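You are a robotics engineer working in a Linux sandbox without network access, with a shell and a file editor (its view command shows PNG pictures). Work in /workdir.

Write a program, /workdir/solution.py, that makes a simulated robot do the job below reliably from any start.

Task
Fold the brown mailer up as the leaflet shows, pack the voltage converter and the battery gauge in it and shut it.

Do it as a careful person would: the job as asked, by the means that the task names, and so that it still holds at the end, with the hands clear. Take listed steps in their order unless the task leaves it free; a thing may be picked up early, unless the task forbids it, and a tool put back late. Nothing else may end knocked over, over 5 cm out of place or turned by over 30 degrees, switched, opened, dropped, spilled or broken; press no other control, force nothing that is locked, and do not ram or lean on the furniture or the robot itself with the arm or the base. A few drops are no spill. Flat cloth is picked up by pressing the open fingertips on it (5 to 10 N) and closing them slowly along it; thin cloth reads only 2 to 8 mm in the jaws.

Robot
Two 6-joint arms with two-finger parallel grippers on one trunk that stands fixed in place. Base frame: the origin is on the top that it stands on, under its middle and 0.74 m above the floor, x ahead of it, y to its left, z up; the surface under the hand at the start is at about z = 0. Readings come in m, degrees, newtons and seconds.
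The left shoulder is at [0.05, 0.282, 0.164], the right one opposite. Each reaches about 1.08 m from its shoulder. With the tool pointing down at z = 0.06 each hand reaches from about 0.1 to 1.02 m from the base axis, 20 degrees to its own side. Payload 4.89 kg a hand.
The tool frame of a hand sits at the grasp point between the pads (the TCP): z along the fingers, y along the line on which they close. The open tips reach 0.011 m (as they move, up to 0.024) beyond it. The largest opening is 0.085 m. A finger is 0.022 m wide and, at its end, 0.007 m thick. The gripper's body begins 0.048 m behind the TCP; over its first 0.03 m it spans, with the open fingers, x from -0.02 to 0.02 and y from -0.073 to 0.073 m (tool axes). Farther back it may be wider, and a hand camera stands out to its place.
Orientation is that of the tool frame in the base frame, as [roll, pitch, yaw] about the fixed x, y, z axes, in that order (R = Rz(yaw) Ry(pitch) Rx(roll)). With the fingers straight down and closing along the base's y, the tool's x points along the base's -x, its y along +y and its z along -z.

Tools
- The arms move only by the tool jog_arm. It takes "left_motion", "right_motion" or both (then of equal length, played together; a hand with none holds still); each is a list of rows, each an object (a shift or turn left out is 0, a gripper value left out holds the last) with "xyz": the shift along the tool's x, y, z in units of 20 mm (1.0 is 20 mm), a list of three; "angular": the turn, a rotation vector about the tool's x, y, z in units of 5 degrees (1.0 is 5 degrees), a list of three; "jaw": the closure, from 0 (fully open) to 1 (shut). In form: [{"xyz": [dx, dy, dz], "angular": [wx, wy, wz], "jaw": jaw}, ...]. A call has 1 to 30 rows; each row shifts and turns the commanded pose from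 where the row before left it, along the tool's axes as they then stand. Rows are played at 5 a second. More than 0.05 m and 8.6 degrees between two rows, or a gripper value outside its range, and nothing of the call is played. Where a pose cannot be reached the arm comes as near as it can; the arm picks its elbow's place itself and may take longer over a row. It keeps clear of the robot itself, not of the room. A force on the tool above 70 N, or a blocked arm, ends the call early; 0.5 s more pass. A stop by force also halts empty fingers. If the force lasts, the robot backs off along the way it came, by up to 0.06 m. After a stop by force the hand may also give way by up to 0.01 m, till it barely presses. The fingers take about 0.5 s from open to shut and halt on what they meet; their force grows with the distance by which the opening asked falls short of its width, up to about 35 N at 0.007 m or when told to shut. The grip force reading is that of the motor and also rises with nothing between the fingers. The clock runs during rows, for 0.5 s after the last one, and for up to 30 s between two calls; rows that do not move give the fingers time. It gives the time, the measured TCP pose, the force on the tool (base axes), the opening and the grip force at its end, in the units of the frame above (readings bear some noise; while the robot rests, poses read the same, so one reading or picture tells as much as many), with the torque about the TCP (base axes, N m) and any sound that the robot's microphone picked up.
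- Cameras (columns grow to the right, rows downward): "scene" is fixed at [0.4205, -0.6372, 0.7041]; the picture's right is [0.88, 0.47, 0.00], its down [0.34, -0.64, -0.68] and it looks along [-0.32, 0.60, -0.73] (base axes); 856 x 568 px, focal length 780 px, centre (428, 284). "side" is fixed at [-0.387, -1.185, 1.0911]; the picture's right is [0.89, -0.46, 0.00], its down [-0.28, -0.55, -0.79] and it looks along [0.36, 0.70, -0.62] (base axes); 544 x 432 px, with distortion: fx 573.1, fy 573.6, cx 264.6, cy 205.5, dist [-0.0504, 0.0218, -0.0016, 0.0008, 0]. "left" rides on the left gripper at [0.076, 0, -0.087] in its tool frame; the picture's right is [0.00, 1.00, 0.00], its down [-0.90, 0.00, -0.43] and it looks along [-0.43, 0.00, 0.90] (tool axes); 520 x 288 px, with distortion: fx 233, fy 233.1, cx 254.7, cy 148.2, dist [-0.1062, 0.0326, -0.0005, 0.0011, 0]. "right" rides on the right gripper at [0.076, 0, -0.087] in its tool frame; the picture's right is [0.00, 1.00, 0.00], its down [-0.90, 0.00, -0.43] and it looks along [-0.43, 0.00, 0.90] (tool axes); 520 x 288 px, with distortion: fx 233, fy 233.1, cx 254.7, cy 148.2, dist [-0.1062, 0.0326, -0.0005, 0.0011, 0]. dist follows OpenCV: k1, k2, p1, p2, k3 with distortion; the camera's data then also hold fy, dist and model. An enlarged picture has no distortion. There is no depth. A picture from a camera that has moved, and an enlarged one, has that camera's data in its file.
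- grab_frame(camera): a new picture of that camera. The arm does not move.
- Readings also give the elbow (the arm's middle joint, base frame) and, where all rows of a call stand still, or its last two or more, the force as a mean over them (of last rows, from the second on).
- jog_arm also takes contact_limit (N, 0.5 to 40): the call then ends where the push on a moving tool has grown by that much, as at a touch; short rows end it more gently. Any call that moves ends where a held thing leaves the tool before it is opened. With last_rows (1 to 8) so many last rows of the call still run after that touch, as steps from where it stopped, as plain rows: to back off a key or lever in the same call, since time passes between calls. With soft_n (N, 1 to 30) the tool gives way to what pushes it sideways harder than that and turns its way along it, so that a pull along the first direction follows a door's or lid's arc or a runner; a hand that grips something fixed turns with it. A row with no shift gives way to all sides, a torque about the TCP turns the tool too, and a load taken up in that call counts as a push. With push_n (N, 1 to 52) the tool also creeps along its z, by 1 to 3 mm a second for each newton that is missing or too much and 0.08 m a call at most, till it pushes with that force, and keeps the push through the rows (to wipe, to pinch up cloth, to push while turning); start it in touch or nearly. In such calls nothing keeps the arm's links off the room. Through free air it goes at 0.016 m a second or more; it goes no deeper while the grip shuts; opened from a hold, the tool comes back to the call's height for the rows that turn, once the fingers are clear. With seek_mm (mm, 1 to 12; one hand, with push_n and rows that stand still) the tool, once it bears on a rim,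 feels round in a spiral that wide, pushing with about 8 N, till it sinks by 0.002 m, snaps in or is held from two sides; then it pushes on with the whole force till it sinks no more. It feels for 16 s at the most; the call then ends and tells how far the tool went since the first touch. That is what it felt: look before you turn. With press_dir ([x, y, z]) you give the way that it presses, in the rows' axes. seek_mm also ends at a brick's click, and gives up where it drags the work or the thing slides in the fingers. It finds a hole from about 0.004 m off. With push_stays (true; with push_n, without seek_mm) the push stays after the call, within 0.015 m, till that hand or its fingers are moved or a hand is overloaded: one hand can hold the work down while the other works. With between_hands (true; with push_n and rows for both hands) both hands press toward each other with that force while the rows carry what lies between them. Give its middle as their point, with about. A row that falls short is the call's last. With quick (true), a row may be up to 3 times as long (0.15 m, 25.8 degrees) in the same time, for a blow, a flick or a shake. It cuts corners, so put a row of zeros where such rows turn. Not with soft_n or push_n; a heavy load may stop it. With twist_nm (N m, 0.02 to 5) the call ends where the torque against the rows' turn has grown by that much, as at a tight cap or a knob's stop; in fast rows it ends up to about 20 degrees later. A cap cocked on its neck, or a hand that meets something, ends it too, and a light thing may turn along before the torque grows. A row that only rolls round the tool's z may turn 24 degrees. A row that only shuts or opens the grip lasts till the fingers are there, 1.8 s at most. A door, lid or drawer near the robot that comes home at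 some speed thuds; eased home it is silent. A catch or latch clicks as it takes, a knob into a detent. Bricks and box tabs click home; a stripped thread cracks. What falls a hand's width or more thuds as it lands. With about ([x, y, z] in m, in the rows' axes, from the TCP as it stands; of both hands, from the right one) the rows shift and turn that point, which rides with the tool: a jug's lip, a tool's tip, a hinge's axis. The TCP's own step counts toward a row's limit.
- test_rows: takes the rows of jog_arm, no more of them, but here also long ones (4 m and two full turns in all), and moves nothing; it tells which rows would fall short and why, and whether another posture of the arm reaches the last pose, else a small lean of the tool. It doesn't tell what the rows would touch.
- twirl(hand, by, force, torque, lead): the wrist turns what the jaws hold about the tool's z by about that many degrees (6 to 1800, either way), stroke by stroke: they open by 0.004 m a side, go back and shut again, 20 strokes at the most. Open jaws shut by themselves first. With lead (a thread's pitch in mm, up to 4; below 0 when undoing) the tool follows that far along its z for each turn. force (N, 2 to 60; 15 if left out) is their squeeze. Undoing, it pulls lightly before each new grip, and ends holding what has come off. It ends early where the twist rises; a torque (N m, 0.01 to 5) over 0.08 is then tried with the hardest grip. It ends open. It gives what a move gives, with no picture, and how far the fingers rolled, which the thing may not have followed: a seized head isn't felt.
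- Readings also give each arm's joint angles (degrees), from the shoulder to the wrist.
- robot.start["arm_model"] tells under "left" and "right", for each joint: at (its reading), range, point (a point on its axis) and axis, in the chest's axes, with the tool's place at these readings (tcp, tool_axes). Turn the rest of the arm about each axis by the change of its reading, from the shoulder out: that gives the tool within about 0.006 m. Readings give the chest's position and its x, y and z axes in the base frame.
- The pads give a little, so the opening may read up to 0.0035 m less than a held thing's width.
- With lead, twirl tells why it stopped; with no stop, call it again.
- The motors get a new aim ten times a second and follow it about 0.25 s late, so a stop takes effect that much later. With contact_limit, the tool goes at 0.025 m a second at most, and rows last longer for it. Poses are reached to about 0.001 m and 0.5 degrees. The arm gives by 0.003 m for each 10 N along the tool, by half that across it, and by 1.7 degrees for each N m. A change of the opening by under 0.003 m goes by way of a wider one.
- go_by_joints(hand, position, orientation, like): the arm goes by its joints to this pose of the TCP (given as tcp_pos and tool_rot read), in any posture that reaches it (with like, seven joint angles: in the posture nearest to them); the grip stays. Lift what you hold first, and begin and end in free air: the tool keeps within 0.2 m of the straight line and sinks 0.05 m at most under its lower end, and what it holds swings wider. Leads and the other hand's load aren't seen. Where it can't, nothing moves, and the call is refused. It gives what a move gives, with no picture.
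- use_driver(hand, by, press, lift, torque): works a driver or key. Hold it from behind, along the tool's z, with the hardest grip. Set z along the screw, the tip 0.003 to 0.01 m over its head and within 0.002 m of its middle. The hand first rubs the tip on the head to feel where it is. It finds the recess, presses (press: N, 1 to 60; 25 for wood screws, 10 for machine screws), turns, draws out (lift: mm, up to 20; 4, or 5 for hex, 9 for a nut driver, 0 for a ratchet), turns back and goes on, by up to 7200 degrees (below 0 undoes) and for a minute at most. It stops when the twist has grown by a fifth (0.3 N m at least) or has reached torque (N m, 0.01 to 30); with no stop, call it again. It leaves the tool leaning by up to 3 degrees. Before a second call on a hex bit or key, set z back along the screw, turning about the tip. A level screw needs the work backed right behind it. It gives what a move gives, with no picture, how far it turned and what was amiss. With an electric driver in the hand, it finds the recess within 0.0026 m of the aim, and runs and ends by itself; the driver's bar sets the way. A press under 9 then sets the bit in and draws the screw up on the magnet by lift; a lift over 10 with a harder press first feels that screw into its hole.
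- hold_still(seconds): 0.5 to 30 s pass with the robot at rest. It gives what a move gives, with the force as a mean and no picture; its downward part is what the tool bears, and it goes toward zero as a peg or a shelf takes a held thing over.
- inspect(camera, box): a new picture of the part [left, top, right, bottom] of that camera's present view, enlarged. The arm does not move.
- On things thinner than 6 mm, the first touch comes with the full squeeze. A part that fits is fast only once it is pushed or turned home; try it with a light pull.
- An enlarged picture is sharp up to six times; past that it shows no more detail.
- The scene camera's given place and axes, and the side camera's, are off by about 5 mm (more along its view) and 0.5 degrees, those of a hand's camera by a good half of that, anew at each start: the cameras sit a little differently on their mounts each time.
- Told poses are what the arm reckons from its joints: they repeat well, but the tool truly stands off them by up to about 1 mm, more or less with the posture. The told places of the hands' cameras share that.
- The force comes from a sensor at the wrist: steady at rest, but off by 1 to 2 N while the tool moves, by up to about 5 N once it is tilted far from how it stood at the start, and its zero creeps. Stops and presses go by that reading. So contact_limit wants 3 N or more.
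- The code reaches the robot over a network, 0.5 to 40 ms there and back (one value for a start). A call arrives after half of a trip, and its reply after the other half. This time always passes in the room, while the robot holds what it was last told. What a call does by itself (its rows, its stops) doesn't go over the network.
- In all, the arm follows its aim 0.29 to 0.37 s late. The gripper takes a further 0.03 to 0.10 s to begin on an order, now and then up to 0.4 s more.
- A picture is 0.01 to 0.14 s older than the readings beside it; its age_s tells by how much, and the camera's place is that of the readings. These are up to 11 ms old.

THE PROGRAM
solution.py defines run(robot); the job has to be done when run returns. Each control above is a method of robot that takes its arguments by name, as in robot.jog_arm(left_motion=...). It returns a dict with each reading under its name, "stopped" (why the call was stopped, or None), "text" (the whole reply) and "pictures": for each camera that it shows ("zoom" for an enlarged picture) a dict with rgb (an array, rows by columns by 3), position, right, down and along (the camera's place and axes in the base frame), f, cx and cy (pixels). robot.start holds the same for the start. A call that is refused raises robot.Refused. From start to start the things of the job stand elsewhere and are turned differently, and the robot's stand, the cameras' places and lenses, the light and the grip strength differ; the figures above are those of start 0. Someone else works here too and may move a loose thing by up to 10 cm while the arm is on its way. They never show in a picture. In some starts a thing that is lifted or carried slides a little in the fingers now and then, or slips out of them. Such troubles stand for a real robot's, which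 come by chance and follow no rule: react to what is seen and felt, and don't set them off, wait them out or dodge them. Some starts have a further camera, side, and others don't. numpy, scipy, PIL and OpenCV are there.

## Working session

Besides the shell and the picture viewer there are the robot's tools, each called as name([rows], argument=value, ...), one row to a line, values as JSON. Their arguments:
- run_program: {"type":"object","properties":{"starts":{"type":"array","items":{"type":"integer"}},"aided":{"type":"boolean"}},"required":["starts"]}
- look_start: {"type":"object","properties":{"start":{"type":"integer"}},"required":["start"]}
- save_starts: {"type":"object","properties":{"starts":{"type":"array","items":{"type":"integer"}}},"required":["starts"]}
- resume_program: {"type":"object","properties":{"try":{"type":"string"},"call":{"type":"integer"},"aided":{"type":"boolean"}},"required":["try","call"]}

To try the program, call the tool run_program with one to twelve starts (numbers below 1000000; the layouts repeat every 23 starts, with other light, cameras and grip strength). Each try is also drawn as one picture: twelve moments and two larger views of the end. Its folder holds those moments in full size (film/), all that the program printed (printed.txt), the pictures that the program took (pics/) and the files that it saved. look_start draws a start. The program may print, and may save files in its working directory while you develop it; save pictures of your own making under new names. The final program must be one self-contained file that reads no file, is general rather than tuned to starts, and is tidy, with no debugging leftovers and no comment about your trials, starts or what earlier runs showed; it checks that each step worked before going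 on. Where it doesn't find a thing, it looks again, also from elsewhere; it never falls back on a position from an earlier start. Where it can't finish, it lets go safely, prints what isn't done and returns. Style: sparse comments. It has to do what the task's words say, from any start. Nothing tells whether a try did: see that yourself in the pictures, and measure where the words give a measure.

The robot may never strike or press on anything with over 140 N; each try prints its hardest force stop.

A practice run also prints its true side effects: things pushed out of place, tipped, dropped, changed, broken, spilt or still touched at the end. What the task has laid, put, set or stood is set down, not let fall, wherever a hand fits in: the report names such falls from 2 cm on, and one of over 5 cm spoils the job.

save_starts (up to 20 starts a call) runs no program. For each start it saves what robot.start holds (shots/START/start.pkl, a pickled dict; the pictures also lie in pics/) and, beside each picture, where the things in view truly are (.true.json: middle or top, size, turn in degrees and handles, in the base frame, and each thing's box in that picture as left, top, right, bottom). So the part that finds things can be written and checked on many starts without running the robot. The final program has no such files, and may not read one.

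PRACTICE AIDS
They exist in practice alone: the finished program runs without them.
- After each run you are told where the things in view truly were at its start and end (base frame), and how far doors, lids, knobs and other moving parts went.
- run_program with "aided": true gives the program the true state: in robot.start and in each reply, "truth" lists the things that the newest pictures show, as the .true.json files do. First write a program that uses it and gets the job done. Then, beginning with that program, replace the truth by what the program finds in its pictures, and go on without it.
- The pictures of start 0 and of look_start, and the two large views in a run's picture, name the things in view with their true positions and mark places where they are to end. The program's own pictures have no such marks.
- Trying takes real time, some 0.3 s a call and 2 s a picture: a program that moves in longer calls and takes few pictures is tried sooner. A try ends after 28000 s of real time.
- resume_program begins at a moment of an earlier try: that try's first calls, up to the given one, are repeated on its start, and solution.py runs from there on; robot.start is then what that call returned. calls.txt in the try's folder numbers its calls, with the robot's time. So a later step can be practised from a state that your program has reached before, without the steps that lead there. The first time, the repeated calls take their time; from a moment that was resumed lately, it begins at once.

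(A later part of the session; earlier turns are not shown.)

```bash
cd /workdir; awk '/creasing/,/packing/' runs/069_start52/log.txt | cut -c1-150 | head -50; echo; awk '/rolling/,/packing/' runs/069_start81/log.txt | cut -c1-190 | head -40
```

```text
[121] t=348 creasing the back wall
[121] t=348   slide left [0.1299 0.1112] -83.94412811294573
[145] t=417   seen err 1.3 1.6 -0.4  moved 30 -8 7 agree 0.29 | true fe+=-63 | est fe+=0
[145] t=417   slide left [0.1296 0.1097] -86.40698736216164
[168] t=485   seen err 0.8 1.4 0.5  moved 31 -7 7 agree 0.30 | true fe+=-65 | est fe+=0
[168] t=485   slide left [0.1294 0.1091] -87.54817872524414
[189] t=551   seen err 1.2 1.6 0.4  moved 31 -6 6 agree 0.29 | true fe+=-66 | est fe+=0
[189] t=551   slide left [0.1495 0.1187] -83.56751692587075
[203] t=596   seen err 2.4 1.7 0.2  moved 14 5 3 agree 0.26 | true fe+=-66 | est front=93 fe+=0
[203] t=596   plan right 1 room 8 [0, 56] cpu 44
   [207] stop: row 7 (right hand): the force on the tool changed by as much as 
creasing the back wall: the right hand was stopped: stopped in row 7 (right hand): the force on the tool changed by as much as was asked; the commande
[215] t=639   seen err 1.6 1.4 -0.2  moved 11 9 -2 agree 0.30 | true front=77 fe+=-57 | est fe+=0
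[215] t=639 creasing the back wall
[215] t=639   slide left [0.1375 0.1186] -80.16919590880974
[231] t=685   seen err 2.8 1.9 0.2  moved 17 -1 4 agree 0.28 | true fe+=-66 | est front=90 fe+=0
[231] t=685   slide left [0.1292 0.1134] -73.82612770510075
   [234] stop: row 8 (left hand): the force on the tool changed by as much as w
creasing the back wall: the left hand was stopped: stopped in row 8 (left hand): the force on the tool changed by as much as was asked; the commanded 
[243] t=727   seen err 1.0 1.2 -0.3  moved 5 3 0 agree 0.27 | true front=82 fe+=-63 | est fe+=0
[243] t=727 creasing the back wall
[243] t=727   slide left [0.1273 0.0971] -89.28476830732477
[259] t=785   seen err 1.2 1.7 -0.4  moved -1 -3 -2 agree 0.27 | true fe+=-46 | est fe+=0
[259] t=785   plan left -1 room 17 [0, 48] cpu 22
[286] t=862   seen err 1.4 0.5 -0.5  moved 1 -2 -0 agree 0.27 | true fe+=-51 | est fe+=0
[286] t=862 folding the back wall
[286] t=862   slide right [0.1845 0.0745] -47.478947113242185
[302] t=931   seen err 0.7 1.2 0.3  moved 1 2 1 agree 0.27 | true fe+=-51 | est fe+=0
[302] t=931   plan right 1 room 7 [3, 32] cpu 36
[332] t=1057   seen err 0.5 1.6 0.2  moved -0 2 0 agree 0.26 | true front=82 fe+=-52 be+=-26 be-=-26 | est fe+=0 be+=-33 be-=-33
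[332] t=1057 rolling the ends
[332] t=1057   slide right [0.3335 0.1137] -122.76774543462707
[347] t=1111   seen err 0.3 0.7 0.2  moved -0 1 0 agree 0.32 | true fe+=-48 be+=-26 be-=-26 | est fe+=0 be+=-33 be-=-33
[347] t=1111   plan right 1 room 12 [0, 3, 1, 0, 0, 0] cpu 17
   [377] stop: row 24 (right hand): the held thing left the tool; the commanded
   [384] ['heard: click']
   [390] stop: row 14 (right hand): the force on the tool changed by as much as
[404] t=1266   seen err 0.8 -0.4 0.3  moved 1 -2 0 agree 0.34 | true fe+=-71 be-=-26 | est fe+=90 fe-=10
[404] t=1266 rolling the ends
[404] t=1266   slide left [0.3642 0.1726] 57.34620539812484
[420] t=1339   seen err 0.0 -2.2 -0.2  moved -1 -1 0 agree 0.33 | true fe+=-72 fe-=-1 | est fe+=90 fe-=10
[420] t=1339   plan right -1 room 13 [0, 0, 0, 0, 2, 0] cpu 21
   [449] stop: row 24 (right hand): the held thing left the tool; the commanded
   [456] ['heard: click']
   [462] stop: row 14 (right hand): the force on the tool changed by as much as
[475] t=1486   seen err -0.0 -1.8 -0.3  moved -0 -0 -0 agree 0.37 | true fe+=-71 | est fe+=90
[475] t=1486 packing

[178] t=578 rolling the ends
[178] t=578   slide left [ 0.2217 -0.1595] 149.3715945588502
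[193] t=654   seen err -0.3 -1.7 -0.7  moved 0 -0 -1 agree 0.29 | true  | est 
[193] t=654   plan right -1 room 8 [0, 0, 2, 0, 2, 0] cpu 32
rolling the ends: the wall's tab did not click home
[261] t=824   seen err -2.8 -0.4 -0.5  moved -16 -0 -1 agree 0.25 | true front=80 o-=0 t-=-0 i-=0 fe-=0 be-=78 w-=36 | est o+=7 t-=36 i-=66 be-=84 w-=0
[261] t=824 rolling the ends
[261] t=824   slide left [ 0.2417 -0.1021] 94.51778215109948
[276] t=879   seen err 0.7 -1.3 0.2  moved -4 -0 1 agree 0.29 | true o+=0 t-=-0 i-=0 be-=78 w-=36 | est o+=7 t-=36 i-=66 be-=84 w-=0
[276] t=879   plan right -1 room 1 [0, 3, 2, 4, 0] cpu 11
rolling the ends: the wall's tab did not click home
[339] t=1018   seen err 1.8 -0.5 0.4  moved 1 1 0 agree 0.30 | true front=80 o+=0 o-=1 t-=-0 i-=0 fe-=87 be-=73 w-=36 | est front=90 o-=8 t-=44 i-=65 fe-=74 w-=0
[339] t=1018 rolling the ends
[339] t=1018   slide left [ 0.2634 -0.1462] 94.36290858176847
[354] t=1065   seen err 0.9 0.1 0.6  moved 1 -0 0 agree 0.29 | true front=80 o-=0 t-=-0 i-=0 fe-=87 w-=36 | est front=90 o-=8 t-=44 i-=65 fe-=74 w-=0
[354] t=1065   plan left 1 room 15 [0, 0, 1, 0, 0, 0] cpu 10
   [361] stop: row 28 (left hand): the force on the tool passed its limit at 72
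rolling the ends: the left hand was stopped on its way: stopped in row 28 (left hand): the force on the tool passed its limit at 72 N (the readings are from after the stop); the commanded po
[373] t=1123   seen err 1.2 -0.5 0.2  moved 3 -1 -0 agree 0.30 | true front=80 o-=0 t-=-0 i-=0 fe-=87 w-=36 | est front=93 t-=56 i-=64 fe-=75 w-=0
[373] t=1123 rolling the ends
[373] t=1123   plan left 1 room 15 [0, 1, 1, 0, 0, 0] cpu 1
   [409] ['heard: click']
   [415] stop: row 14 (left hand): the force on the tool changed by as much as 
[429] t=1272   seen err 0.7 -1.0 -0.3  moved 1 -0 0 agree 0.34 | true t-=0 i-=0 fe-=87 w-=36 | est t-=64 i-=58 w-=0
[429] t=1272 rolling the ends
[429] t=1272   slide left [ 0.223  -0.1282] 144.70235322216135
[444] t=1323   seen err 0.7 -0.7 0.2  moved -0 -1 1 agree 0.28 | true t-=0 i-=0 w-=36 | est t-=64 i-=58 w-=0
[444] t=1323   plan right -1 room 6 [0, 0, 2, 2, 0] cpu 10
rolling the ends: the wall's tab did not click home
[506] t=1469   seen err 0.8 -0.4 -0.0  moved 1 -1 0 agree 0.29 | true o-=0 t-=-1 i-=-1 be-=89 w-=56 | est w-=0
[506] t=1469 rolling the ends
[506] t=1469   plan right -1 room 11 [0, 0, 2, 0] cpu 0
   [530] ['heard: click']
   [536] stop: row 14 (right hand): the force on the tool changed by as much as
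[552] t=1585   seen err 0.4 1.9 -0.6  moved 0 0 -0 agree 0.30 | true w-=75 | est w-=0
[552] t=1585 packing
```

```bash
cd /workdir; awk '$1>=40 && $1<=46' runs/069_start108/trace.txt | cut -c1-150;  awk '$1>=62 && $1<=67' runs/069_start108/trace.txt | cut -c1-150; awk '$1>=27 && $1<=31' runs/069_start64/trace.txt | cut -c1-150; sed -n 33,200p runs/069_start108/log.txt | grep -v "stop: row\|seen err" | cut -c1-90 | head -24;  sed -n 25,200p runs/069_start64/log.txt | grep -v "stop: row\|seen err" | cut -c1-90 | head -24
```

```text
41 124 j L=1  | l [-0.8, 80.2, 21.3] o85.3 F[-0.2, -0.4, -0.2] | box 0.14 0.082 0.002 -101.0 0 
42 126 j L=8 contact_l=4.0 STOP | l [0.0, 80.7, 13.9] o85.3 F[0.1, -0.4, 0.6] | box 0.14 0.082 0.002 -101.0 0 
43 129 j L=24 push_n=25 push_stay=True STOP | l [-1.2, 76.6, 13.7] o86.0 F[-1.0, -1.6, 3.3] | box 0.127 0.098 0.002 -105.0 0 
44 131 j L=3  | l [-0.6, 74.9, 67.8] o85.3 F[-0.0, 0.4, -0.6] | box 0.127 0.098 0.002 -105.0 0 
45 137 j L=30  | l [-51.9, 54.5, 228.6] o85.3 F[0.2, -0.5, -0.6] | box 0.127 0.098 0.002 -105.0 0 
46 140 j L=9  | l [-64.2, 49.3, 267.4] o85.3 F[0.9, -0.7, -0.2] | box 0.127 0.098 0.002 -105.0 0 
63 195 j L=1  | l [-1.0, 80.3, 21.2] o85.3 F[0.2, 0.7, 0.2] | box 0.127 0.098 0.002 -105.0 0 
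64 197 j L=8 contact_l=4.0 STOP | l [-0.6, 80.8, 14.0] o85.3 F[0.3, 0.2, 0.7] | box 0.127 0.098 0.002 -105.0 0 
65 201 j L=17 push_n=25 push_stay=True  | l [3.2, 73.5, 12.1] o87.1 F[-9.3, 4.0, 25.4] | box 0.102 0.108 0.002 -117.0 0 
66 202 j L=3 STOP | l [3.7, 70.2, 20.6] o85.3 F[0.4, -0.7, 0.2] | box 0.102 0.108 0.002 -117.0 0 
67 204 j L=5  | l [3.5, 72.4, 65.1] o85.3 F[0.2, -0.1, -1.0] | box 0.102 0.108 0.002 -117.0 0 
27 76 j L=1  | l [-0.3, 81.3, 20.8] o85.3 F[-0.1, -0.1, 0.2] | box 0.142 0.105 0.002 -101.0 0 
28 78 j L=8 contact_l=4.0 STOP | l [-0.3, 81.2, 13.9] o85.3 F[-0.3, 0.5, 1.2] | box 0.142 0.105 0.002 -101.0 0 
29 82 j L=18 push_n=25 push_stay=True  | l [2.3, 72.3, 11.8] o87.1 F[-8.6, 5.0, 24.1] | box 0.118 0.123 0.002 -112.0 0 
30 83 j L=3 STOP | l [2.5, 70.9, 20.4] o85.3 F[0.4, 0.1, 0.1] | box 0.117 0.123 0.002 -112.0 0 
31 85 j L=5  | l [2.2, 71.7, 67.1] o85.3 F[0.2, -0.3, -0.2] | box 0.117 0.123 0.002 -112.0 0 
[249] t=749 folding the front wall
[249] t=749   slide left [0.1147 0.1514] -111.18880614988038
[271] t=846   slide left [0.1194 0.1665] -106.09429632267856
[294] t=941   slide left [0.1358 0.1584] -105.273788488219
[317] t=1034   slide left [0.133  0.1644] -102.12775441785392
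[341] t=1116   slide left [0.1357 0.1578] -105.60301930488069
folding the front wall: the hands find no room to work
[361] t=1191 folding the front wall
[361] t=1191   slide left [0.1459 0.1565] -105.03713368737243
[376] t=1250   slide left [0.1401 0.1641] -103.65974224590767
[391] t=1303   slide left [0.1315 0.1664] -103.18423058872125
[406] t=1357   slide left [0.1383 0.1586] -104.91265763157608
[419] t=1400   slide left [0.1394 0.1571] -105.64633169716775
folding the front wall: the hands find no room to work
[443] t=1470 folding the front wall
[443] t=1470   slide left [0.1295 0.1657] -105.19767487811488
[457] t=1515   slide left [0.1374 0.1665] -104.36037418667514
[471] t=1556   slide left [0.138  0.1672] -104.0786355188412
[486] t=1598   slide left [0.1384 0.1678] -103.76714579507164
[500] t=1639   slide left [0.139  0.1683] -103.65544979506207
folding the front wall: the hands find no room to work
[524] t=1706 folding the front wall
[524] t=1706   slide left [0.139  0.1688] -103.51048046057086
[539] t=1747   slide left [0.1392 0.169 ] -103.51588861418325
[154] t=414   slide left [0.0908 0.1279] -121.1768583992113
[169] t=459   slide left [0.0973 0.1334] -123.1887359326094
[183] t=500   slide left [0.0971 0.1333] -123.14865879795371
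prying up the front wall: the hands find no room to work
[205] t=567 prying up the front wall
[205] t=567   slide left [0.0971 0.1336] -123.13574325212709
[220] t=608   slide left [0.0965 0.1342] -123.25212663202657
[233] t=648   slide left [0.0963 0.1243] -123.28370723402361
[247] t=690   slide left [0.0958 0.1229] -123.996186917701
[261] t=731   slide left [0.0952 0.1301] -124.64194081050523
prying up the front wall: the hands find no room to work
[285] t=800 prying up the front wall
[285] t=800   slide left [0.0951 0.1303] -124.66003672863795
[300] t=843   slide left [0.0951 0.1212] -124.77816290984566
[316] t=885   slide left [0.0945 0.1286] -125.32607689386595
[333] t=930   slide left [0.0943 0.13  ] -125.60247924548973
[350] t=974   plan left 0 room 3 [0, 0] cpu 23
[388] t=1080 folding the front wall
[388] t=1080   slide left [0.1357 0.1607] -105.37013589463662
[404] t=1152   slide left [0.1297 0.164 ] -103.34693584114866
[419] t=1203   slide left [0.123  0.1748] -102.61256815801936
[433] t=1253   slide left [0.1291 0.1648] -104.41286585723668
[450] t=1300   slide left [0.1303 0.1616] -105.28820516164954
folding the front wall: the hands find no room to work
```

```bash
cd /workdir; cat src/50_job.py
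```

```text
# ---- the job

MIDDLE = vec(0.2, 0, 0)
SEEN = 0.13  # the least agreement of the pictures with a mailer that is where it is thought to be
STANDS_OUT = 0.4  # the least contrast of a thing with what is round it


def walls(end, *angles):
    return {(name, end): angle for name, angle in zip(WALL, angles)}


class Hands:
    """Looking, and the small moves that all steps share."""

    def __init__(self, robot):
        self.robot, self.rig = robot, Rig(robot)
        self.mounts = {hand: np.zeros(6) for hand in SIDE}
        self.mailer, self.bench, self.fixed, self.things = None, None, NOTHING, {}
        self.load, self.shunned, self.doubted = None, [], None

    def room(self, without=None):
        return np.vstack([self.fixed, *self.rig.barred] + [thing.balls(0.009, 0.011) for thing in self.things.values() if thing is not without])

    def obstacles(self):
        return np.vstack([self.room(), self.mailer.balls() if self.mailer else NOTHING])

    def travel(self, hand, pose):
        self.rig.travel(hand, pose, self.obstacles(), self.load)

    def park(self, hand):
        for give in (0, 0, 1, 2):
            with contextlib.suppress(Cramped):
                if np.linalg.norm(self.rig.aim[hand][0] - REST[hand][0]) > 0.01:
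                    self.rig.travel(hand, REST[hand], self.obstacles() - give * GIVE)
                return
        raise Trouble(f'the {hand} hand finds no way back')

    def snap(self, hand):
        picture = self.robot.grab_frame(camera=hand)['pictures'][hand]
        return View(hand, picture, np.vstack([POST, ARM_FEET, *(all_balls(h, [self.rig.aim[h]]) for h in SIDE)]), self.mounts)

    def look(self, hand, target, side, tilts, distance=0.36):
        """A picture of a point, from as near to the given side as the hand can get; None if it cannot."""
        hard, bodies = self.obstacles(), self.rig.bodies(OTHER[hand])
        ways = itertools.product((0, 25, -25, 50, -50, 85, -85, 130, -130, 180), tilts)
        for roll, tilt in sorted(ways, key=lambda way: abs(way[0]) + 3 * abs(way[1] - tilts[0])):
            pose = viewpoint(target, distance, turn(Z, roll) @ unit(side), tilt)
            if clearance(hand, [pose], hard, bodies) > 0.02 and self.rig.route(hand, pose, hard, tries=0):
                with contextlib.suppress(Cramped):
                    self.travel(hand, pose)
                    return self.snap(hand)
        return None

    def look_round(self, target, side, tilts):
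        views = []
        for hand, s in SIDE.items():
            views.append(self.look(hand, target, turn(Z, np.copysign(60, s * side[0])) @ side, tilts))
            self.park(hand)
        return [view for view in views if view]

    def overview(self):
        views = []
        for hand, s in SIDE.items():
            for x, y, tilt in (0.2, 0.2, 0), (0.24, 0, 0), (0, 0.12, -28):
                pose = viewpoint(vec(x, y * s, 0), 0.47, -X, tilt)
                with contextlib.suppress(Cramped):
                    if self.rig.route(hand, pose, self.obstacles(), tries=0):
                        self.travel(hand, pose)
                        views.append(self.snap(hand))
            self.park(hand)
        return views

    def survey(self):
        paths = {}
        for hand, pose in self.rig.aim.items():
            up = shifted(pose, max(0, 0.34 - pose[0][2]) * Z)
            paths[hand] = through([pose] + around_shoulder(hand, [up] + between(up, REST[hand], 0.03), 0))
        if not self.rig.play(paths):
            raise Trouble('the hands were stopped on their way from the start')
        for side in (X, Y, -Y):
            views = self.overview()
            blank = search_mailer(views, Mailer(*MIDDLE[:2], 0), (0.22, 0.32), np.arange(-180, 180, 2.5))
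            views += self.look_round(blank.at(0, 0.04, 0), side, (22, 8, 35))
            self.mailer = refine(views, blank, calibrate=list(SIDE), windows=(5, 4, 3, 2, 2))
            if agreement(views, self.mailer) >= SEEN:
                break
        else:
            raise Trouble('the flat mailer is not in sight')
        self.bench = Bench(views)
        self.fixed = self.bench.balls()
        self.things = {thing.size: thing for score, thing in self.bench.find_things(views, self.mailer, SIZES) if score > STANDS_OUT}

    def locate(self, scans=()):
        """Finds the mailer anew, and the angles of the creases named in scans."""
        for side in (-self.mailer.v, -self.mailer.v, self.mailer.u, -self.mailer.u, self.mailer.v):
            standing = self.mailer.folds['back'] > 60
            views = self.look_round(self.mailer.at(0, 0.02, 0.05 if standing else 0.02), side, (40, 30, 20, 8) if standing else (30, 20, 8))
            if views:
                found = find_mailer(views, self.mailer, scans)
                if agreement(views, found) < SEEN + 0.03:
                    found = find_mailer(views, found, scans, swing=180)
                if agreement(views, found) >= SEEN:
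                    before, self.mailer = self.mailer, found
                    if found.near(before, 0.015, 10):
                        self.watch_bench(views)
                        return views
        raise Trouble('the mailer is not in sight')

    def watch_bench(self, views):
        """Keeps up with a leaflet or a tray that has been moved."""
        if self.bench.find_leaflet(views, self.mailer, doubt=150):
            self.fixed = np.vstack([self.fixed, self.bench.balls()])
            views = views + self.overview()
            self.bench.find_leaflet(views, self.mailer)
        self.bench.find_tray(views)
        self.fixed = self.bench.balls()

    def approach(self, hand, pose, follower=None):
        """Goes to a pose over the mailer and makes sure that it still lies there.

        The other hand goes ahead to its own pose if it could not get past afterwards."""
        if follower and not self.rig.route(OTHER[hand], follower, self.obstacles(), tries=0, bodies=bulk(hand, [pose])):
            self.travel(OTHER[hand], follower)
        self.travel(hand, pose)
        self.confirm(hand)

    def confirm(self, hand):
        if self.doubted and self.doubted.near(self.mailer, 0.004, 2):
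            self.doubted = None
            return
        views = [self.snap(hand)]
        found = find_mailer(views, self.mailer)
        if agreement(views, found) < 0.6 * SEEN or not found.near(self.mailer, 0.006, 4):
            self.doubted = self.mailer
            raise Trouble('the mailer does not lie where it was')

    def touch_down(self, hand, path):
        self.rig.move(hand, path[1])
        if not self.rig.touch(hand, -0.016 * Z):
            raise Trouble('the hand met nothing on its way down')

    def hold_down(self, hand, path, force, follower):
        self.approach(hand, path[0], follower)
        self.touch_down(hand, path)
        self.rig.press(hand, force)

    def pinch(self, hand, path):
        self.rig.move(hand, path[1], step=0.006, contact_limit=12)
        self.rig.grip(hand, 1)
        if not 0.001 < self.rig.opening(hand) < 0.006:
            raise Trouble('the fingers did not close on the card')

    def draw_back(self, hand, distance=0.055):
        """Lets go of what the hand pinches or presses on."""
        rig = self.rig
        if rig.aim[hand][2] > 0.9 and rig.opening(hand) > 0.001:
            rig.grip(hand, jaw_for(0.03))
        rig.move(hand, shifted(rig.aim[hand], -distance * rig.aim[hand][1][:, 2]), step=0.02)
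        rig.resync(hand)

    def clear_off(self):
        """Takes both hands away from the mailer."""
        for hand in SIDE:
            if gap(hand_balls([self.rig.aim[hand]]), self.obstacles()) < 0.008:
                self.draw_back(hand)
        for hand in sorted(SIDE, key=lambda h: not self.rig.route(h, REST[h], self.obstacles(), tries=0)):
            self.park(hand)

    def arrange(self, make_works):
        """Slides the mailer to where one of the works can be done: (work, leading hand, paths)."""
        fair = FAIR if self.mailer.folds['lid'] < 66 else 0
        for need in (GOOD - 0.003 if pinchable(self.mailer) else fair, fair, fair, fair, 0):
            works, room = list(make_works(self.mailer)), self.room()
            best = not any(self.mailer.near(place, 0.03, 20) for place in self.shunned) and best_work(works, self.mailer, room, self.bench, 0, 0.02)
            if best and best[0] >= min(need, best[1].most - 0.002):
                break
            move = find_place(works, self.mailer, room, self.bench, best[0] + 0.002 if best else 0.001, self.shunned)
            if not move:
                break
            self.slide(*move)
            best = None
        if not best:
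            raise Trouble('the hands find no room to work')
        return best[1:]

    def slide(self, place, hand, path):
        rig = self.rig
        self.approach(hand, path[0])
        if pinchable(self.mailer):
            self.pinch(hand, path)
            self.mailer = place
            rig.move(hand, *path[2:], step=0.015, swing=4, carrying=True)
        elif self.mailer.folds['front'] <= 45:
            self.touch_down(hand, path)
            self.mailer = place
            rig.press(hand, 25, *path[3:])
        else:
            self.mailer = place
            rig.move(hand, path[1], path[2], path[-1], step=0.006)
            rig.move(hand, shifted(rig.aim[hand], path[0][0] - path[2][0]), step=0.01)
        self.draw_back(hand)
        self.locate()


class Job(Hands):
    def __init__(self, robot):
        super().__init__(robot)
        self.packed, self.counted, self.drawn, self.seated = {}, False, False, False

    def angle(self, name):
        return self.mailer.folds[name]

    def open_ends(self):
        return [end for end in (1, -1) if self.angle(('outer', end)) < 80]

    def expect(self, folds):
        self.mailer = self.mailer.folded(folds)

    def settled_force(self, hand, path):
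        self.rig.play({hand: path + path[-1:] * 2})
        return self.rig.force(hand)

    def pry_front(self):
        """Raises the flat front wall by rubbing a fingertip up its edge, pressed toward the crease."""
        _, hand, (press, (pose, *_)) = self.arrange(pry_works)
        rig, out, R = self.rig, -self.mailer.v, pose[1]
        hinge = self.mailer.at(self.mailer.local(pose[0])[0], -HINGE_V, CARD / 2)
        self.hold_down(OTHER[hand], press, 32, pose)
        self.travel(hand, pose)
        ground = rig.aim[hand][0][2] - reach_of(1) if rig.touch(hand, -0.012 * Z, step=0.0015) else 0
        if rig.force(OTHER[hand])[2] < 20:
            rig.press(OTHER[hand], 32)
        zero = self.settled_force(hand, [(vec(*pose[0][:2], ground + 0.0008 + reach_of(1)), R, 1)])
        if not rig.touch(hand, -0.016 * out, step=0.001):
            raise Trouble("the finger did not meet the front wall's edge")
        tip = rig.aim[hand][0] + R @ tip_corner(R, 1, -out) - hinge
        radius, low = tip @ out, np.degrees(np.arctan2(tip[2], tip @ out))
        force, done = self.settled_force(hand, [rig.aim[hand]]) - zero, 0
        for angle in (0, 0, 8, 16, 26, 38, 50):
            radius -= np.clip((12.5 - force @ (cos(done) * out + sin(done) * Z)) / 3500, -0.002, 0.003)
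            arc = [tip_at(hinge + radius * (cos(a) * out + sin(a) * Z), R, -out) for a in np.linspace(done, angle, 4) + low]
            force, done = self.settled_force(hand, arc) - zero, angle
            if angle and np.linalg.norm(force) < 3:
                raise Trouble("the finger lost the front wall's edge")
        rig.move(hand, shifted(rig.aim[hand], 0.028 * out), step=0.005)
        self.expect({'front': 17})

    def fold_front(self):
        _, hand, (press, stroke) = self.arrange(front_works)
        self.hold_down(OTHER[hand], press, 32, stroke[0])
        self.travel(hand, stroke[0])
        self.rig.move(hand, *stroke, step=0.01)
        self.expect({'front': 77})
        self.rig.wait(10)
        self.rig.move(hand, *stroke[:9:-1], shifted(stroke[9], -0.02 * self.mailer.v))

    def draw_out(self):
        """The leaflet would ride along on the blank, so a fingertip stands in its way while the blank is drawn from under it."""
        (depth, foot, back), self.drawn = self.bench.under_leaflet(self.mailer), True
        shift, room = -(depth + 0.04) * back, self.room()
        best = best_work(drawing_works(self.mailer, foot - 0.022 * back, shift, room), self.mailer, room, self.bench, FAIR, GOOD)
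        if best:
            hand, (pull, stop) = best[2:]
            self.approach(hand, pull[0], stop[0])
            self.pinch(hand, pull)
            self.travel(OTHER[hand], stop[0])
            self.rig.move(OTHER[hand], *stop[1:], step=0.006, contact_limit=6)
            self.mailer = self.mailer.moved(*(self.mailer.centre + shift)[:2], self.mailer.yaw)
            self.rig.move(hand, pull[-1], step=0.005, carrying=True)

    def crease_back(self):
        """With the back wall held down, lifts the floor by the front wall, so that the lid then stands off the table."""
        _, hand, (swing, press) = self.arrange(crease_works)
        self.approach(hand, swing[0], press[0])
        self.pinch(hand, swing)
        self.travel(OTHER[hand], press[0])
        self.touch_down(OTHER[hand], press)
        self.rig.press(OTHER[hand], 25)
        self.rig.move(hand, *swing[2:], step=0.01, swing=4)
        self.rig.wait(2)
        self.rig.move(hand, *swing[:5:-1], step=0.01, swing=4)
        self.expect(tipped(21))

    def fold_back(self):
        _, hand, (stroke, press) = self.arrange(back_works)
        self.hold_down(OTHER[hand], press, 35, stroke[0])
        self.expect({'floor': 0})
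        self.travel(hand, stroke[0])
        self.rig.move(hand, *stroke[:9], step=0.012)
        self.rig.move(hand, *stroke[9:37], step=0.02)
        self.expect({'back': 94, 'front': 69, ('back ear', 1): -33, ('back ear', -1): -33})
        self.rig.move(hand, *stroke[37:46], step=0.004)
        self.rig.wait(20)
        self.rig.move(hand, *stroke[46:])

    def sweep(self, hand, panel, path, rest):
        self.travel(hand, path[0])
        self.rig.move(hand, *path[:-9], step=0.01)
        self.expect({panel: rest})
        self.rig.wait(4)
        self.rig.move(hand, *path[-9:])

    def hold_front(self, hand, path):
        self.approach(hand, path[0])
        self.pinch(hand, path)
        self.rig.move(hand, path[3])
        self.expect({'front': 89, 'back': min(91, self.angle('back'))})

    def close_end(self):
        """Folds both ears in, rolls the end panel over them and presses its tab home."""
        work, hand, (hold, roll, *sweeps, flap, seat) = self.arrange(lambda mailer: end_works(mailer, self.open_ends()))
        rig, helper, end = self.rig, OTHER[hand], work.end
        ears = loose_ears(self.mailer, end)
        self.hold_front(helper, hold)
        for ear, path in zip(ears, sweeps):
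            self.sweep(hand, ear, path, 88)
        # Leaning outward, the back wall would lift its ear into the rolled wall's way; leaning inward, its wing.
< truncated lines 321-331 >
... folded in')
        self.travel(hand, roll[0])
        clicks = rig.clicks
        rig.move(helper, hold[4], swing=3)
        rig.move(hand, roll[1], step=0.015)
        rig.move(helper, hold[3], swing=2)
        rig.move(hand, *roll[1:], step=0.008)
        self.expect(walls(end, 51, 35, 71))
        locked = any(self.lock_tab(hand, roll[-4:], clicks) for _ in range(2))
        self.draw_back(hand, 0.06)
        if not locked:
            raise Trouble("the wall's tab did not click home")
        self.expect({**walls(end, 90, 85, 95), ('front ear', end): 90, ('back ear', end): 90})
        self.travel(hand, seat[0])
        rig.move(hand, seat[1])
        rig.touch(hand, -0.014 * Z, force=12, step=0.001)
        self.draw_back(hand, 0.03)

    def lock_tab(self, hand, closing, clicks):
        """Strokes down the rolled wall with a light squeeze, which draws the inner wall's tab into its slot."""
        rig = self.rig
        if rig.aim[hand][0][2] < closing[-1][0][2] - 0.002:
            rig.grip(hand, closing[0][2])
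            rig.move(hand, *closing, step=0.008)
        rig.grip(hand, jaw_for(0.0055), 3)
        for _ in range(8):
            if rig.clicks == clicks and rig.force(hand)[2] < 42:
                rig.play({hand: [shifted(rig.aim[hand], -0.003 * Z)] * 2})
        rig.move(hand, shifted(rig.aim[hand], (rig.measured(hand)[0][2] - rig.aim[hand][0][2]) * Z), step=0.003)
        return rig.clicks > clicks

    def end_scans(self):
        scans = []
        for end in self.open_ends():
            curls = itertools.product(range(0, 61, 10), ((0, 0), (15, 25), (35, 71)))
            scans.append([walls(end, outer, *curl) for outer, curl in curls] + [walls(end, 90, 85, 95)])
            scans += [scan((name, end), -40, 110, 5) for name in ('front ear', 'back ear')]
        return scans

    def bend_wing(self):
        ends = [end for end in (1, -1) if self.angle(('wing', end)) < 87]
        work, hand, (hold, path) = self.arrange(lambda mailer: wing_works(mailer, ends))
        self.hold_front(OTHER[hand], hold)
        self.sweep(hand, ('wing', work.end), path, 93)

    def bend_flap(self):
        _, hand, (hold, path) = self.arrange(flap_works)
        self.hold_front(OTHER[hand], hold)
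        self.travel(hand, path[0])
        self.pinch(hand, path)
        self.rig.move(hand, *path[2:])
        self.expect({'back': 89, 'flap': 39})
        self.rig.wait(3)
        self.rig.move(hand, *path[-2:-10:-1])
        self.draw_back(hand)

    def tucked(self):
        return self.angle('lid') > (66 if self.angle('flap') > 76 else 84)

    def shut_lid(self):
        return self.seat_lid() if self.tucked() else self.tuck_lid()

    def tuck_lid(self):
        self.seated = False
        _, hand, (press, stroke, *_) = self.arrange(shut_works)
        self.hold_down(OTHER[hand], press, 30, stroke[0])
        self.travel(hand, stroke[0])
        for first in range(0, len(stroke), 4):
            if not self.rig.go(hand, *stroke[first:first + 4], step=0.005, contact_limit=25):
                self.rig.move(hand, *stroke[first::-1])
                raise Trouble('the lid jams')
        self.expect({'lid': 89, 'flap': 90})
        self.rig.touch(hand, -0.012 * Z, force=12)
        self.rig.wait(4)

    def seat_lid(self):
        """The flap holds only against an upright front wall: squares that, presses the lid home and feels whether it stays."""
        _, hand, (hold, square, press) = self.arrange(seat_works)
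        rig = self.rig
        self.hold_down(OTHER[hand], hold, 30, square[0])
        self.travel(hand, square[0])
        rig.move(hand, square[1])
        rig.touch(hand, square[2][0] - square[1][0], force=6, step=0.0015)
        rig.move(hand, square[0])
        self.travel(hand, press[0])
        rig.go(hand, shifted(press[2], -0.012 * Z), step=0.003, contact_limit=12)
        rig.wait(6)
        rig.move(hand, press[0], step=0.01)
        rig.wait(6)
        free, close = [self.settled_force(hand, between(rig.aim[hand], shifted(press[2], z * Z), 0.005))[2] for z in (0.025, 0.002)]
        self.seated = close - free < 1

    def grips_on(self, thing, hard, enough, slants=(0,)):
        """(room, hand, grip) of each grip on a block that has enough room."""
        grips = itertools.product(SIDE, thing_grips(thing, slants))
        rated = [(clearance(hand, grip, hard, PARKED[OTHER[hand]], enough=enough), hand, grip) for hand, grip in grips]
        return [entry for entry in rated if entry[0] >= enough]

    def transfer(self, thing, spots, height):
        """The roomiest way to take a block to one of the spots: (hand, grip, spot)."""
        others = np.vstack([self.room(thing), self.mailer.balls()])
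        hard = others[others[:, 2] > 0.004] - GIVE
        for enough, slants, tries in (FAIR, (0,), 0), (FAIR, (10, -10), 0), (0.001, (0, 10, -10), TRIES):
            ways = []
            for room, hand, grip in self.grips_on(thing, hard, enough, slants):
                rooms = [min(room, 0.015, clearance(hand, set_down(grip[1], thing, spot, height), hard, PARKED[OTHER[hand]], enough=enough)) for spot in spots]
                ways += [(rooms[k], hand, grip, spots[k]) for k in np.argsort(np.negative(rooms), kind='stable')[:2] if rooms[k] >= enough]
            for _, hand, grip, spot in sorted(ways, key=lambda way: -way[0])[:12 if tries else None]:
                if (self.rig.route(hand, grip[0], self.obstacles(), tries=tries)
                        and self.rig.route(hand, set_down(grip[1], thing, spot, height)[0], others, thing.load(grip[1]), tries, grip[0])):
                    return hand, grip, spot
        raise Cramped('no hand can take the thing there')

    def carry_thing(self, thing, spots, height):
        """Takes a block to the best of the spots and returns that spot."""
        rig = self.rig
        hand, grip, spot = self.transfer(thing, spots, height)
        self.travel(hand, grip[0])
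        self.check_thing(hand, thing)
        held = self.grasp(hand, thing, grip[1])
        self.load = thing.load(held)
        over, down = [(*pose[:2], 1.0) for pose in set_down(held, thing, spot, height)]
        try:
            rig.move(hand, (*grip[0][:2], 1.0), step=0.02, carrying=True)
            self.travel(hand, over)
            if self.in_mailer(spot):
                self.confirm(hand)
            if rig.go(hand, shifted(down, 0.012 * Z), step=0.005, contact_limit=6, carrying=True):
                rig.touch(hand, -0.02 * Z, force=4, step=0.0015)
            if rig.opening(hand) < 0.01:
                raise Trouble('the thing slipped from the fingers')
            if rig.aim[hand][0][2] > down[0][2] + 0.028:
                raise Trouble('the thing met something on its way down')
        except Trouble:
            if rig.opening(hand) > 0.01:
                rig.move(hand, shifted(rig.aim[hand], 0.03 * Z), carrying=True)
                self.travel(hand, (*grip[0][:2], 1.0))
                rig.touch(hand, held[0] - grip[0][0] - 0.008 * Z, force=4, step=0.003)
            raise
        finally:
            rig.grip(hand, jaw_for(rig.opening(hand) + 0.009))
            self.load = None
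            rig.move(hand, shifted(rig.aim[hand], max(0, over[0][2] - rig.aim[hand][0][2]) * Z), step=0.02)
        return spot

    def check_thing(self, hand, thing):
        """Makes sure from close by that a block still lies where it did, unless it has only just been found."""
        counted, self.counted = self.counted, False
        (score, seen), = self.bench.find_things([self.snap(hand)], self.mailer, [thing.size], thing.centre, (0.06, 0.06), 0.001)
        shift = abs((seen.centre - thing.centre) @ turn(Z, thing.yaw))
        if not counted and (score < STANDS_OUT or shift[0] > 0.01 or shift[1] > 0.005 or abs(wrap(seen.yaw - thing.yaw, 180)) > 12):
            del self.things[thing.size]
            raise Trouble('a thing does not lie where it was')

    def grasp(self, hand, thing, pose):
        rig = self.rig
        del self.things[thing.size]
        rig.move(hand, shifted(pose, 0.022 * Z), step=0.005, contact_limit=10)
        if rig.touch(hand, -0.022 * Z, force=5):
            if rig.aim[hand][0][2] > pose[0][2] + 0.008:
                rig.move(hand, shifted(pose, 0.06 * Z))
                raise Trouble('a finger came down on the thing')
            rig.move(hand, shifted(rig.aim[hand], 0.002 * Z))
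        held = rig.aim[hand]
        rig.grip(hand, 1)
        if not 0.012 < rig.opening(hand) < 0.045:
            rig.grip(hand, pose[2])
            rig.move(hand, shifted(pose, 0.06 * Z))
            raise Trouble('the fingers did not close on the thing')
        return held

    def in_mailer(self, thing):
        u, v, _ = self.mailer.local(thing.centre)
        return not self.open_ends() and abs(u) < HINGE_U and abs(v) < HINGE_V

    def take_stock(self):
        """Searches for the things that are not accounted for; packed holds how far along the mailer those in it lie."""
        def near():
            return self.look_round(self.mailer.at(0, 0, 0.01), -self.mailer.v, (8, 0, 22))

        views = []
        for search in (near, self.overview):
            if len(self.things) + len(self.packed) == 2:
                return
            views += search()
            self.watch_bench(views)
            for score, thing in self.bench.find_things(views, self.mailer, SIZES):
                if score > STANDS_OUT and thing.size not in (*self.things, *self.packed):
                    if self.in_mailer(thing):
                        self.packed[thing.size] = self.mailer.local(thing.centre)[0]
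                    elif search is not near:
                        self.things[thing.size], self.counted = thing, True
        if len(self.things) + len(self.packed) < 2:
            raise Trouble('the converter or the gauge is not in sight')

    def in_the_way(self):
        card, tray = self.mailer.balls(), self.bench.tray
        return [thing for thing in self.things.values() if not (tray and tray.covers(thing.centre))
                and (np.linalg.norm(thing.centre - MIDDLE) < 0.215 or gap(thing.balls(0.009, 0.009), card) < 0.025)]

    def clear_place(self):
        self.take_stock()
        if self.in_the_way():
            self.put_aside(self.in_the_way()[0])

    def put_aside(self, thing):
        others = np.vstack([self.room(thing), self.mailer.balls(), POST, ARM_FEET])
        grid = itertools.product(np.arange(0.1, 0.36, 0.02), np.sign(thing.centre[1]) * np.arange(0.2, 0.37, 0.02), range(0, 360, 45))
        spots = [Block((x, y), yaw, thing.length, thing.width) for x, y, yaw in grid if self.bench.holds(vec(x, y), 0.05)]
        spots = [spot for spot in spots if np.linalg.norm(spot.centre - MIDDLE) > 0.23 and gap(spot.balls(0.009, 0.009, 0.02), others) > 0.02]
        spots.sort(key=lambda spot: np.linalg.norm(spot.centre - vec(0.27, np.sign(spot.centre[1]) * 0.3, 0)))
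        self.things[thing.size] = self.carry_thing(thing, spots[:40], 0.04)

    def pack(self):
        self.take_stock()
        if not self.things:
            return
        thing, ends = self.things[max(self.things)], [-np.copysign(1, u) for u in self.packed.values()] or [1, -1]
        grips = [(hand, grip) for _, hand, grip in self.grips_on(thing, self.room(thing) - GIVE, GOOD) if self.rig.route(hand, grip[0], self.obstacles(), tries=0)]

        def works(mailer):
            card = mailer.balls(without=['floor'])
            for hand, grip in grips:
                step = Step(True, [set_down(grip[1], thing, slot, 0.08) for slot in slots(mailer, thing, ends)], card)
                if max(step.rooms) >= FAIR:
                    yield Work(mailer, 0, [step], apart=(card, all_balls(hand, grip)), hands=[hand])

        if not any(works(self.mailer)):
            return self.put_aside(thing)
        self.arrange(works)
        self.carry_thing(thing, slots(self.mailer, thing, ends), 0.08)

    def steps(self):
        """In order: what is to be done, how, whether it is done, and the creases to read afterwards."""
        wings = ('wing', 1), ('wing', -1)
        backs = [{**tipped(angle), 'front': front} for angle in np.arange(0, 40, 1.5) for front in (70, 76, 82)]
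        backs += [{'back': angle, 'floor': 0, 'front': 70} for angle in range(26, 106, 2)]
        fronts = scan('front', 60, 101, 3)
        lids = [{'lid': angle, 'flap': flap, 'back': back} for angle in range(0, 84, 4) for flap in (40, 52, 65) for back in (83, 87, 91)]
        lids += [{'lid': angle, 'flap': 180 - angle, 'back': 91} for angle in range(68, 94, 2)]
        return [('clearing the work place', self.clear_place, lambda: len(self.things) == 2 and not self.in_the_way(), None),
                ('prying up the front wall', self.pry_front, lambda: self.angle('front') > 12, lambda: [scan('front', 0, 40, 3)]),
                ('folding the front wall', self.fold_front, lambda: self.angle('front') > 62, lambda: [scan('front', 0, 100, 4)]),
                ('freeing the blank', self.draw_out, lambda: self.drawn or self.bench.under_leaflet(self.mailer)[0] < 0.003, list),
                ('creasing the back wall', self.crease_back, lambda: self.angle('back') > 15, lambda: [backs]),
                ('folding the back wall', self.fold_back, lambda: self.angle('back') > 82, lambda: [backs, fronts]),
                ('rolling the ends', self.close_end, lambda: not self.open_ends(), self.end_scans),
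                ('packing', self.pack, lambda: len(self.packed) == 2, list),
                ('bending the wings', self.bend_wing, lambda: min(map(self.angle, wings)) > 86, lambda: [scan(wing, 0, 110, 4) for wing in wings]),
                ('bending the tuck flap', self.bend_flap, lambda: self.angle('flap') > 25, lambda: [scan('flap', -24, 70, 4)]),
                ('shutting the lid', self.shut_lid, lambda: self.seated and self.angle('lid') > 84, lambda: [lids])]

    def do(self, name, step, done, scans):
        self.shunned, self.rig.barred = [], []
        for _ in range(8):
            if done():
                return
            failed = False
            try:
                step()
            except Trouble as trouble:
                print(f'{name}: {trouble}')
                self.shunned += [self.mailer] * isinstance(trouble, Cramped)
                failed = True
            self.clear_off()
            if scans or failed:
                self.locate(scans() if scans else ())
        if not done():
            raise Trouble(f'{name} did not work')


def run(robot):
    job = Job(robot)
    steps = job.steps()
    try:
        job.survey()
        while steps:
            job.do(*steps[0])
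            del steps[0]
        print('The mailer is folded, packed and shut.')
    except Exception as trouble:
        print(f"Stopped: {trouble}. Not done: {', '.join(step[0] for step in steps)}.")
            job.clear_off()
```

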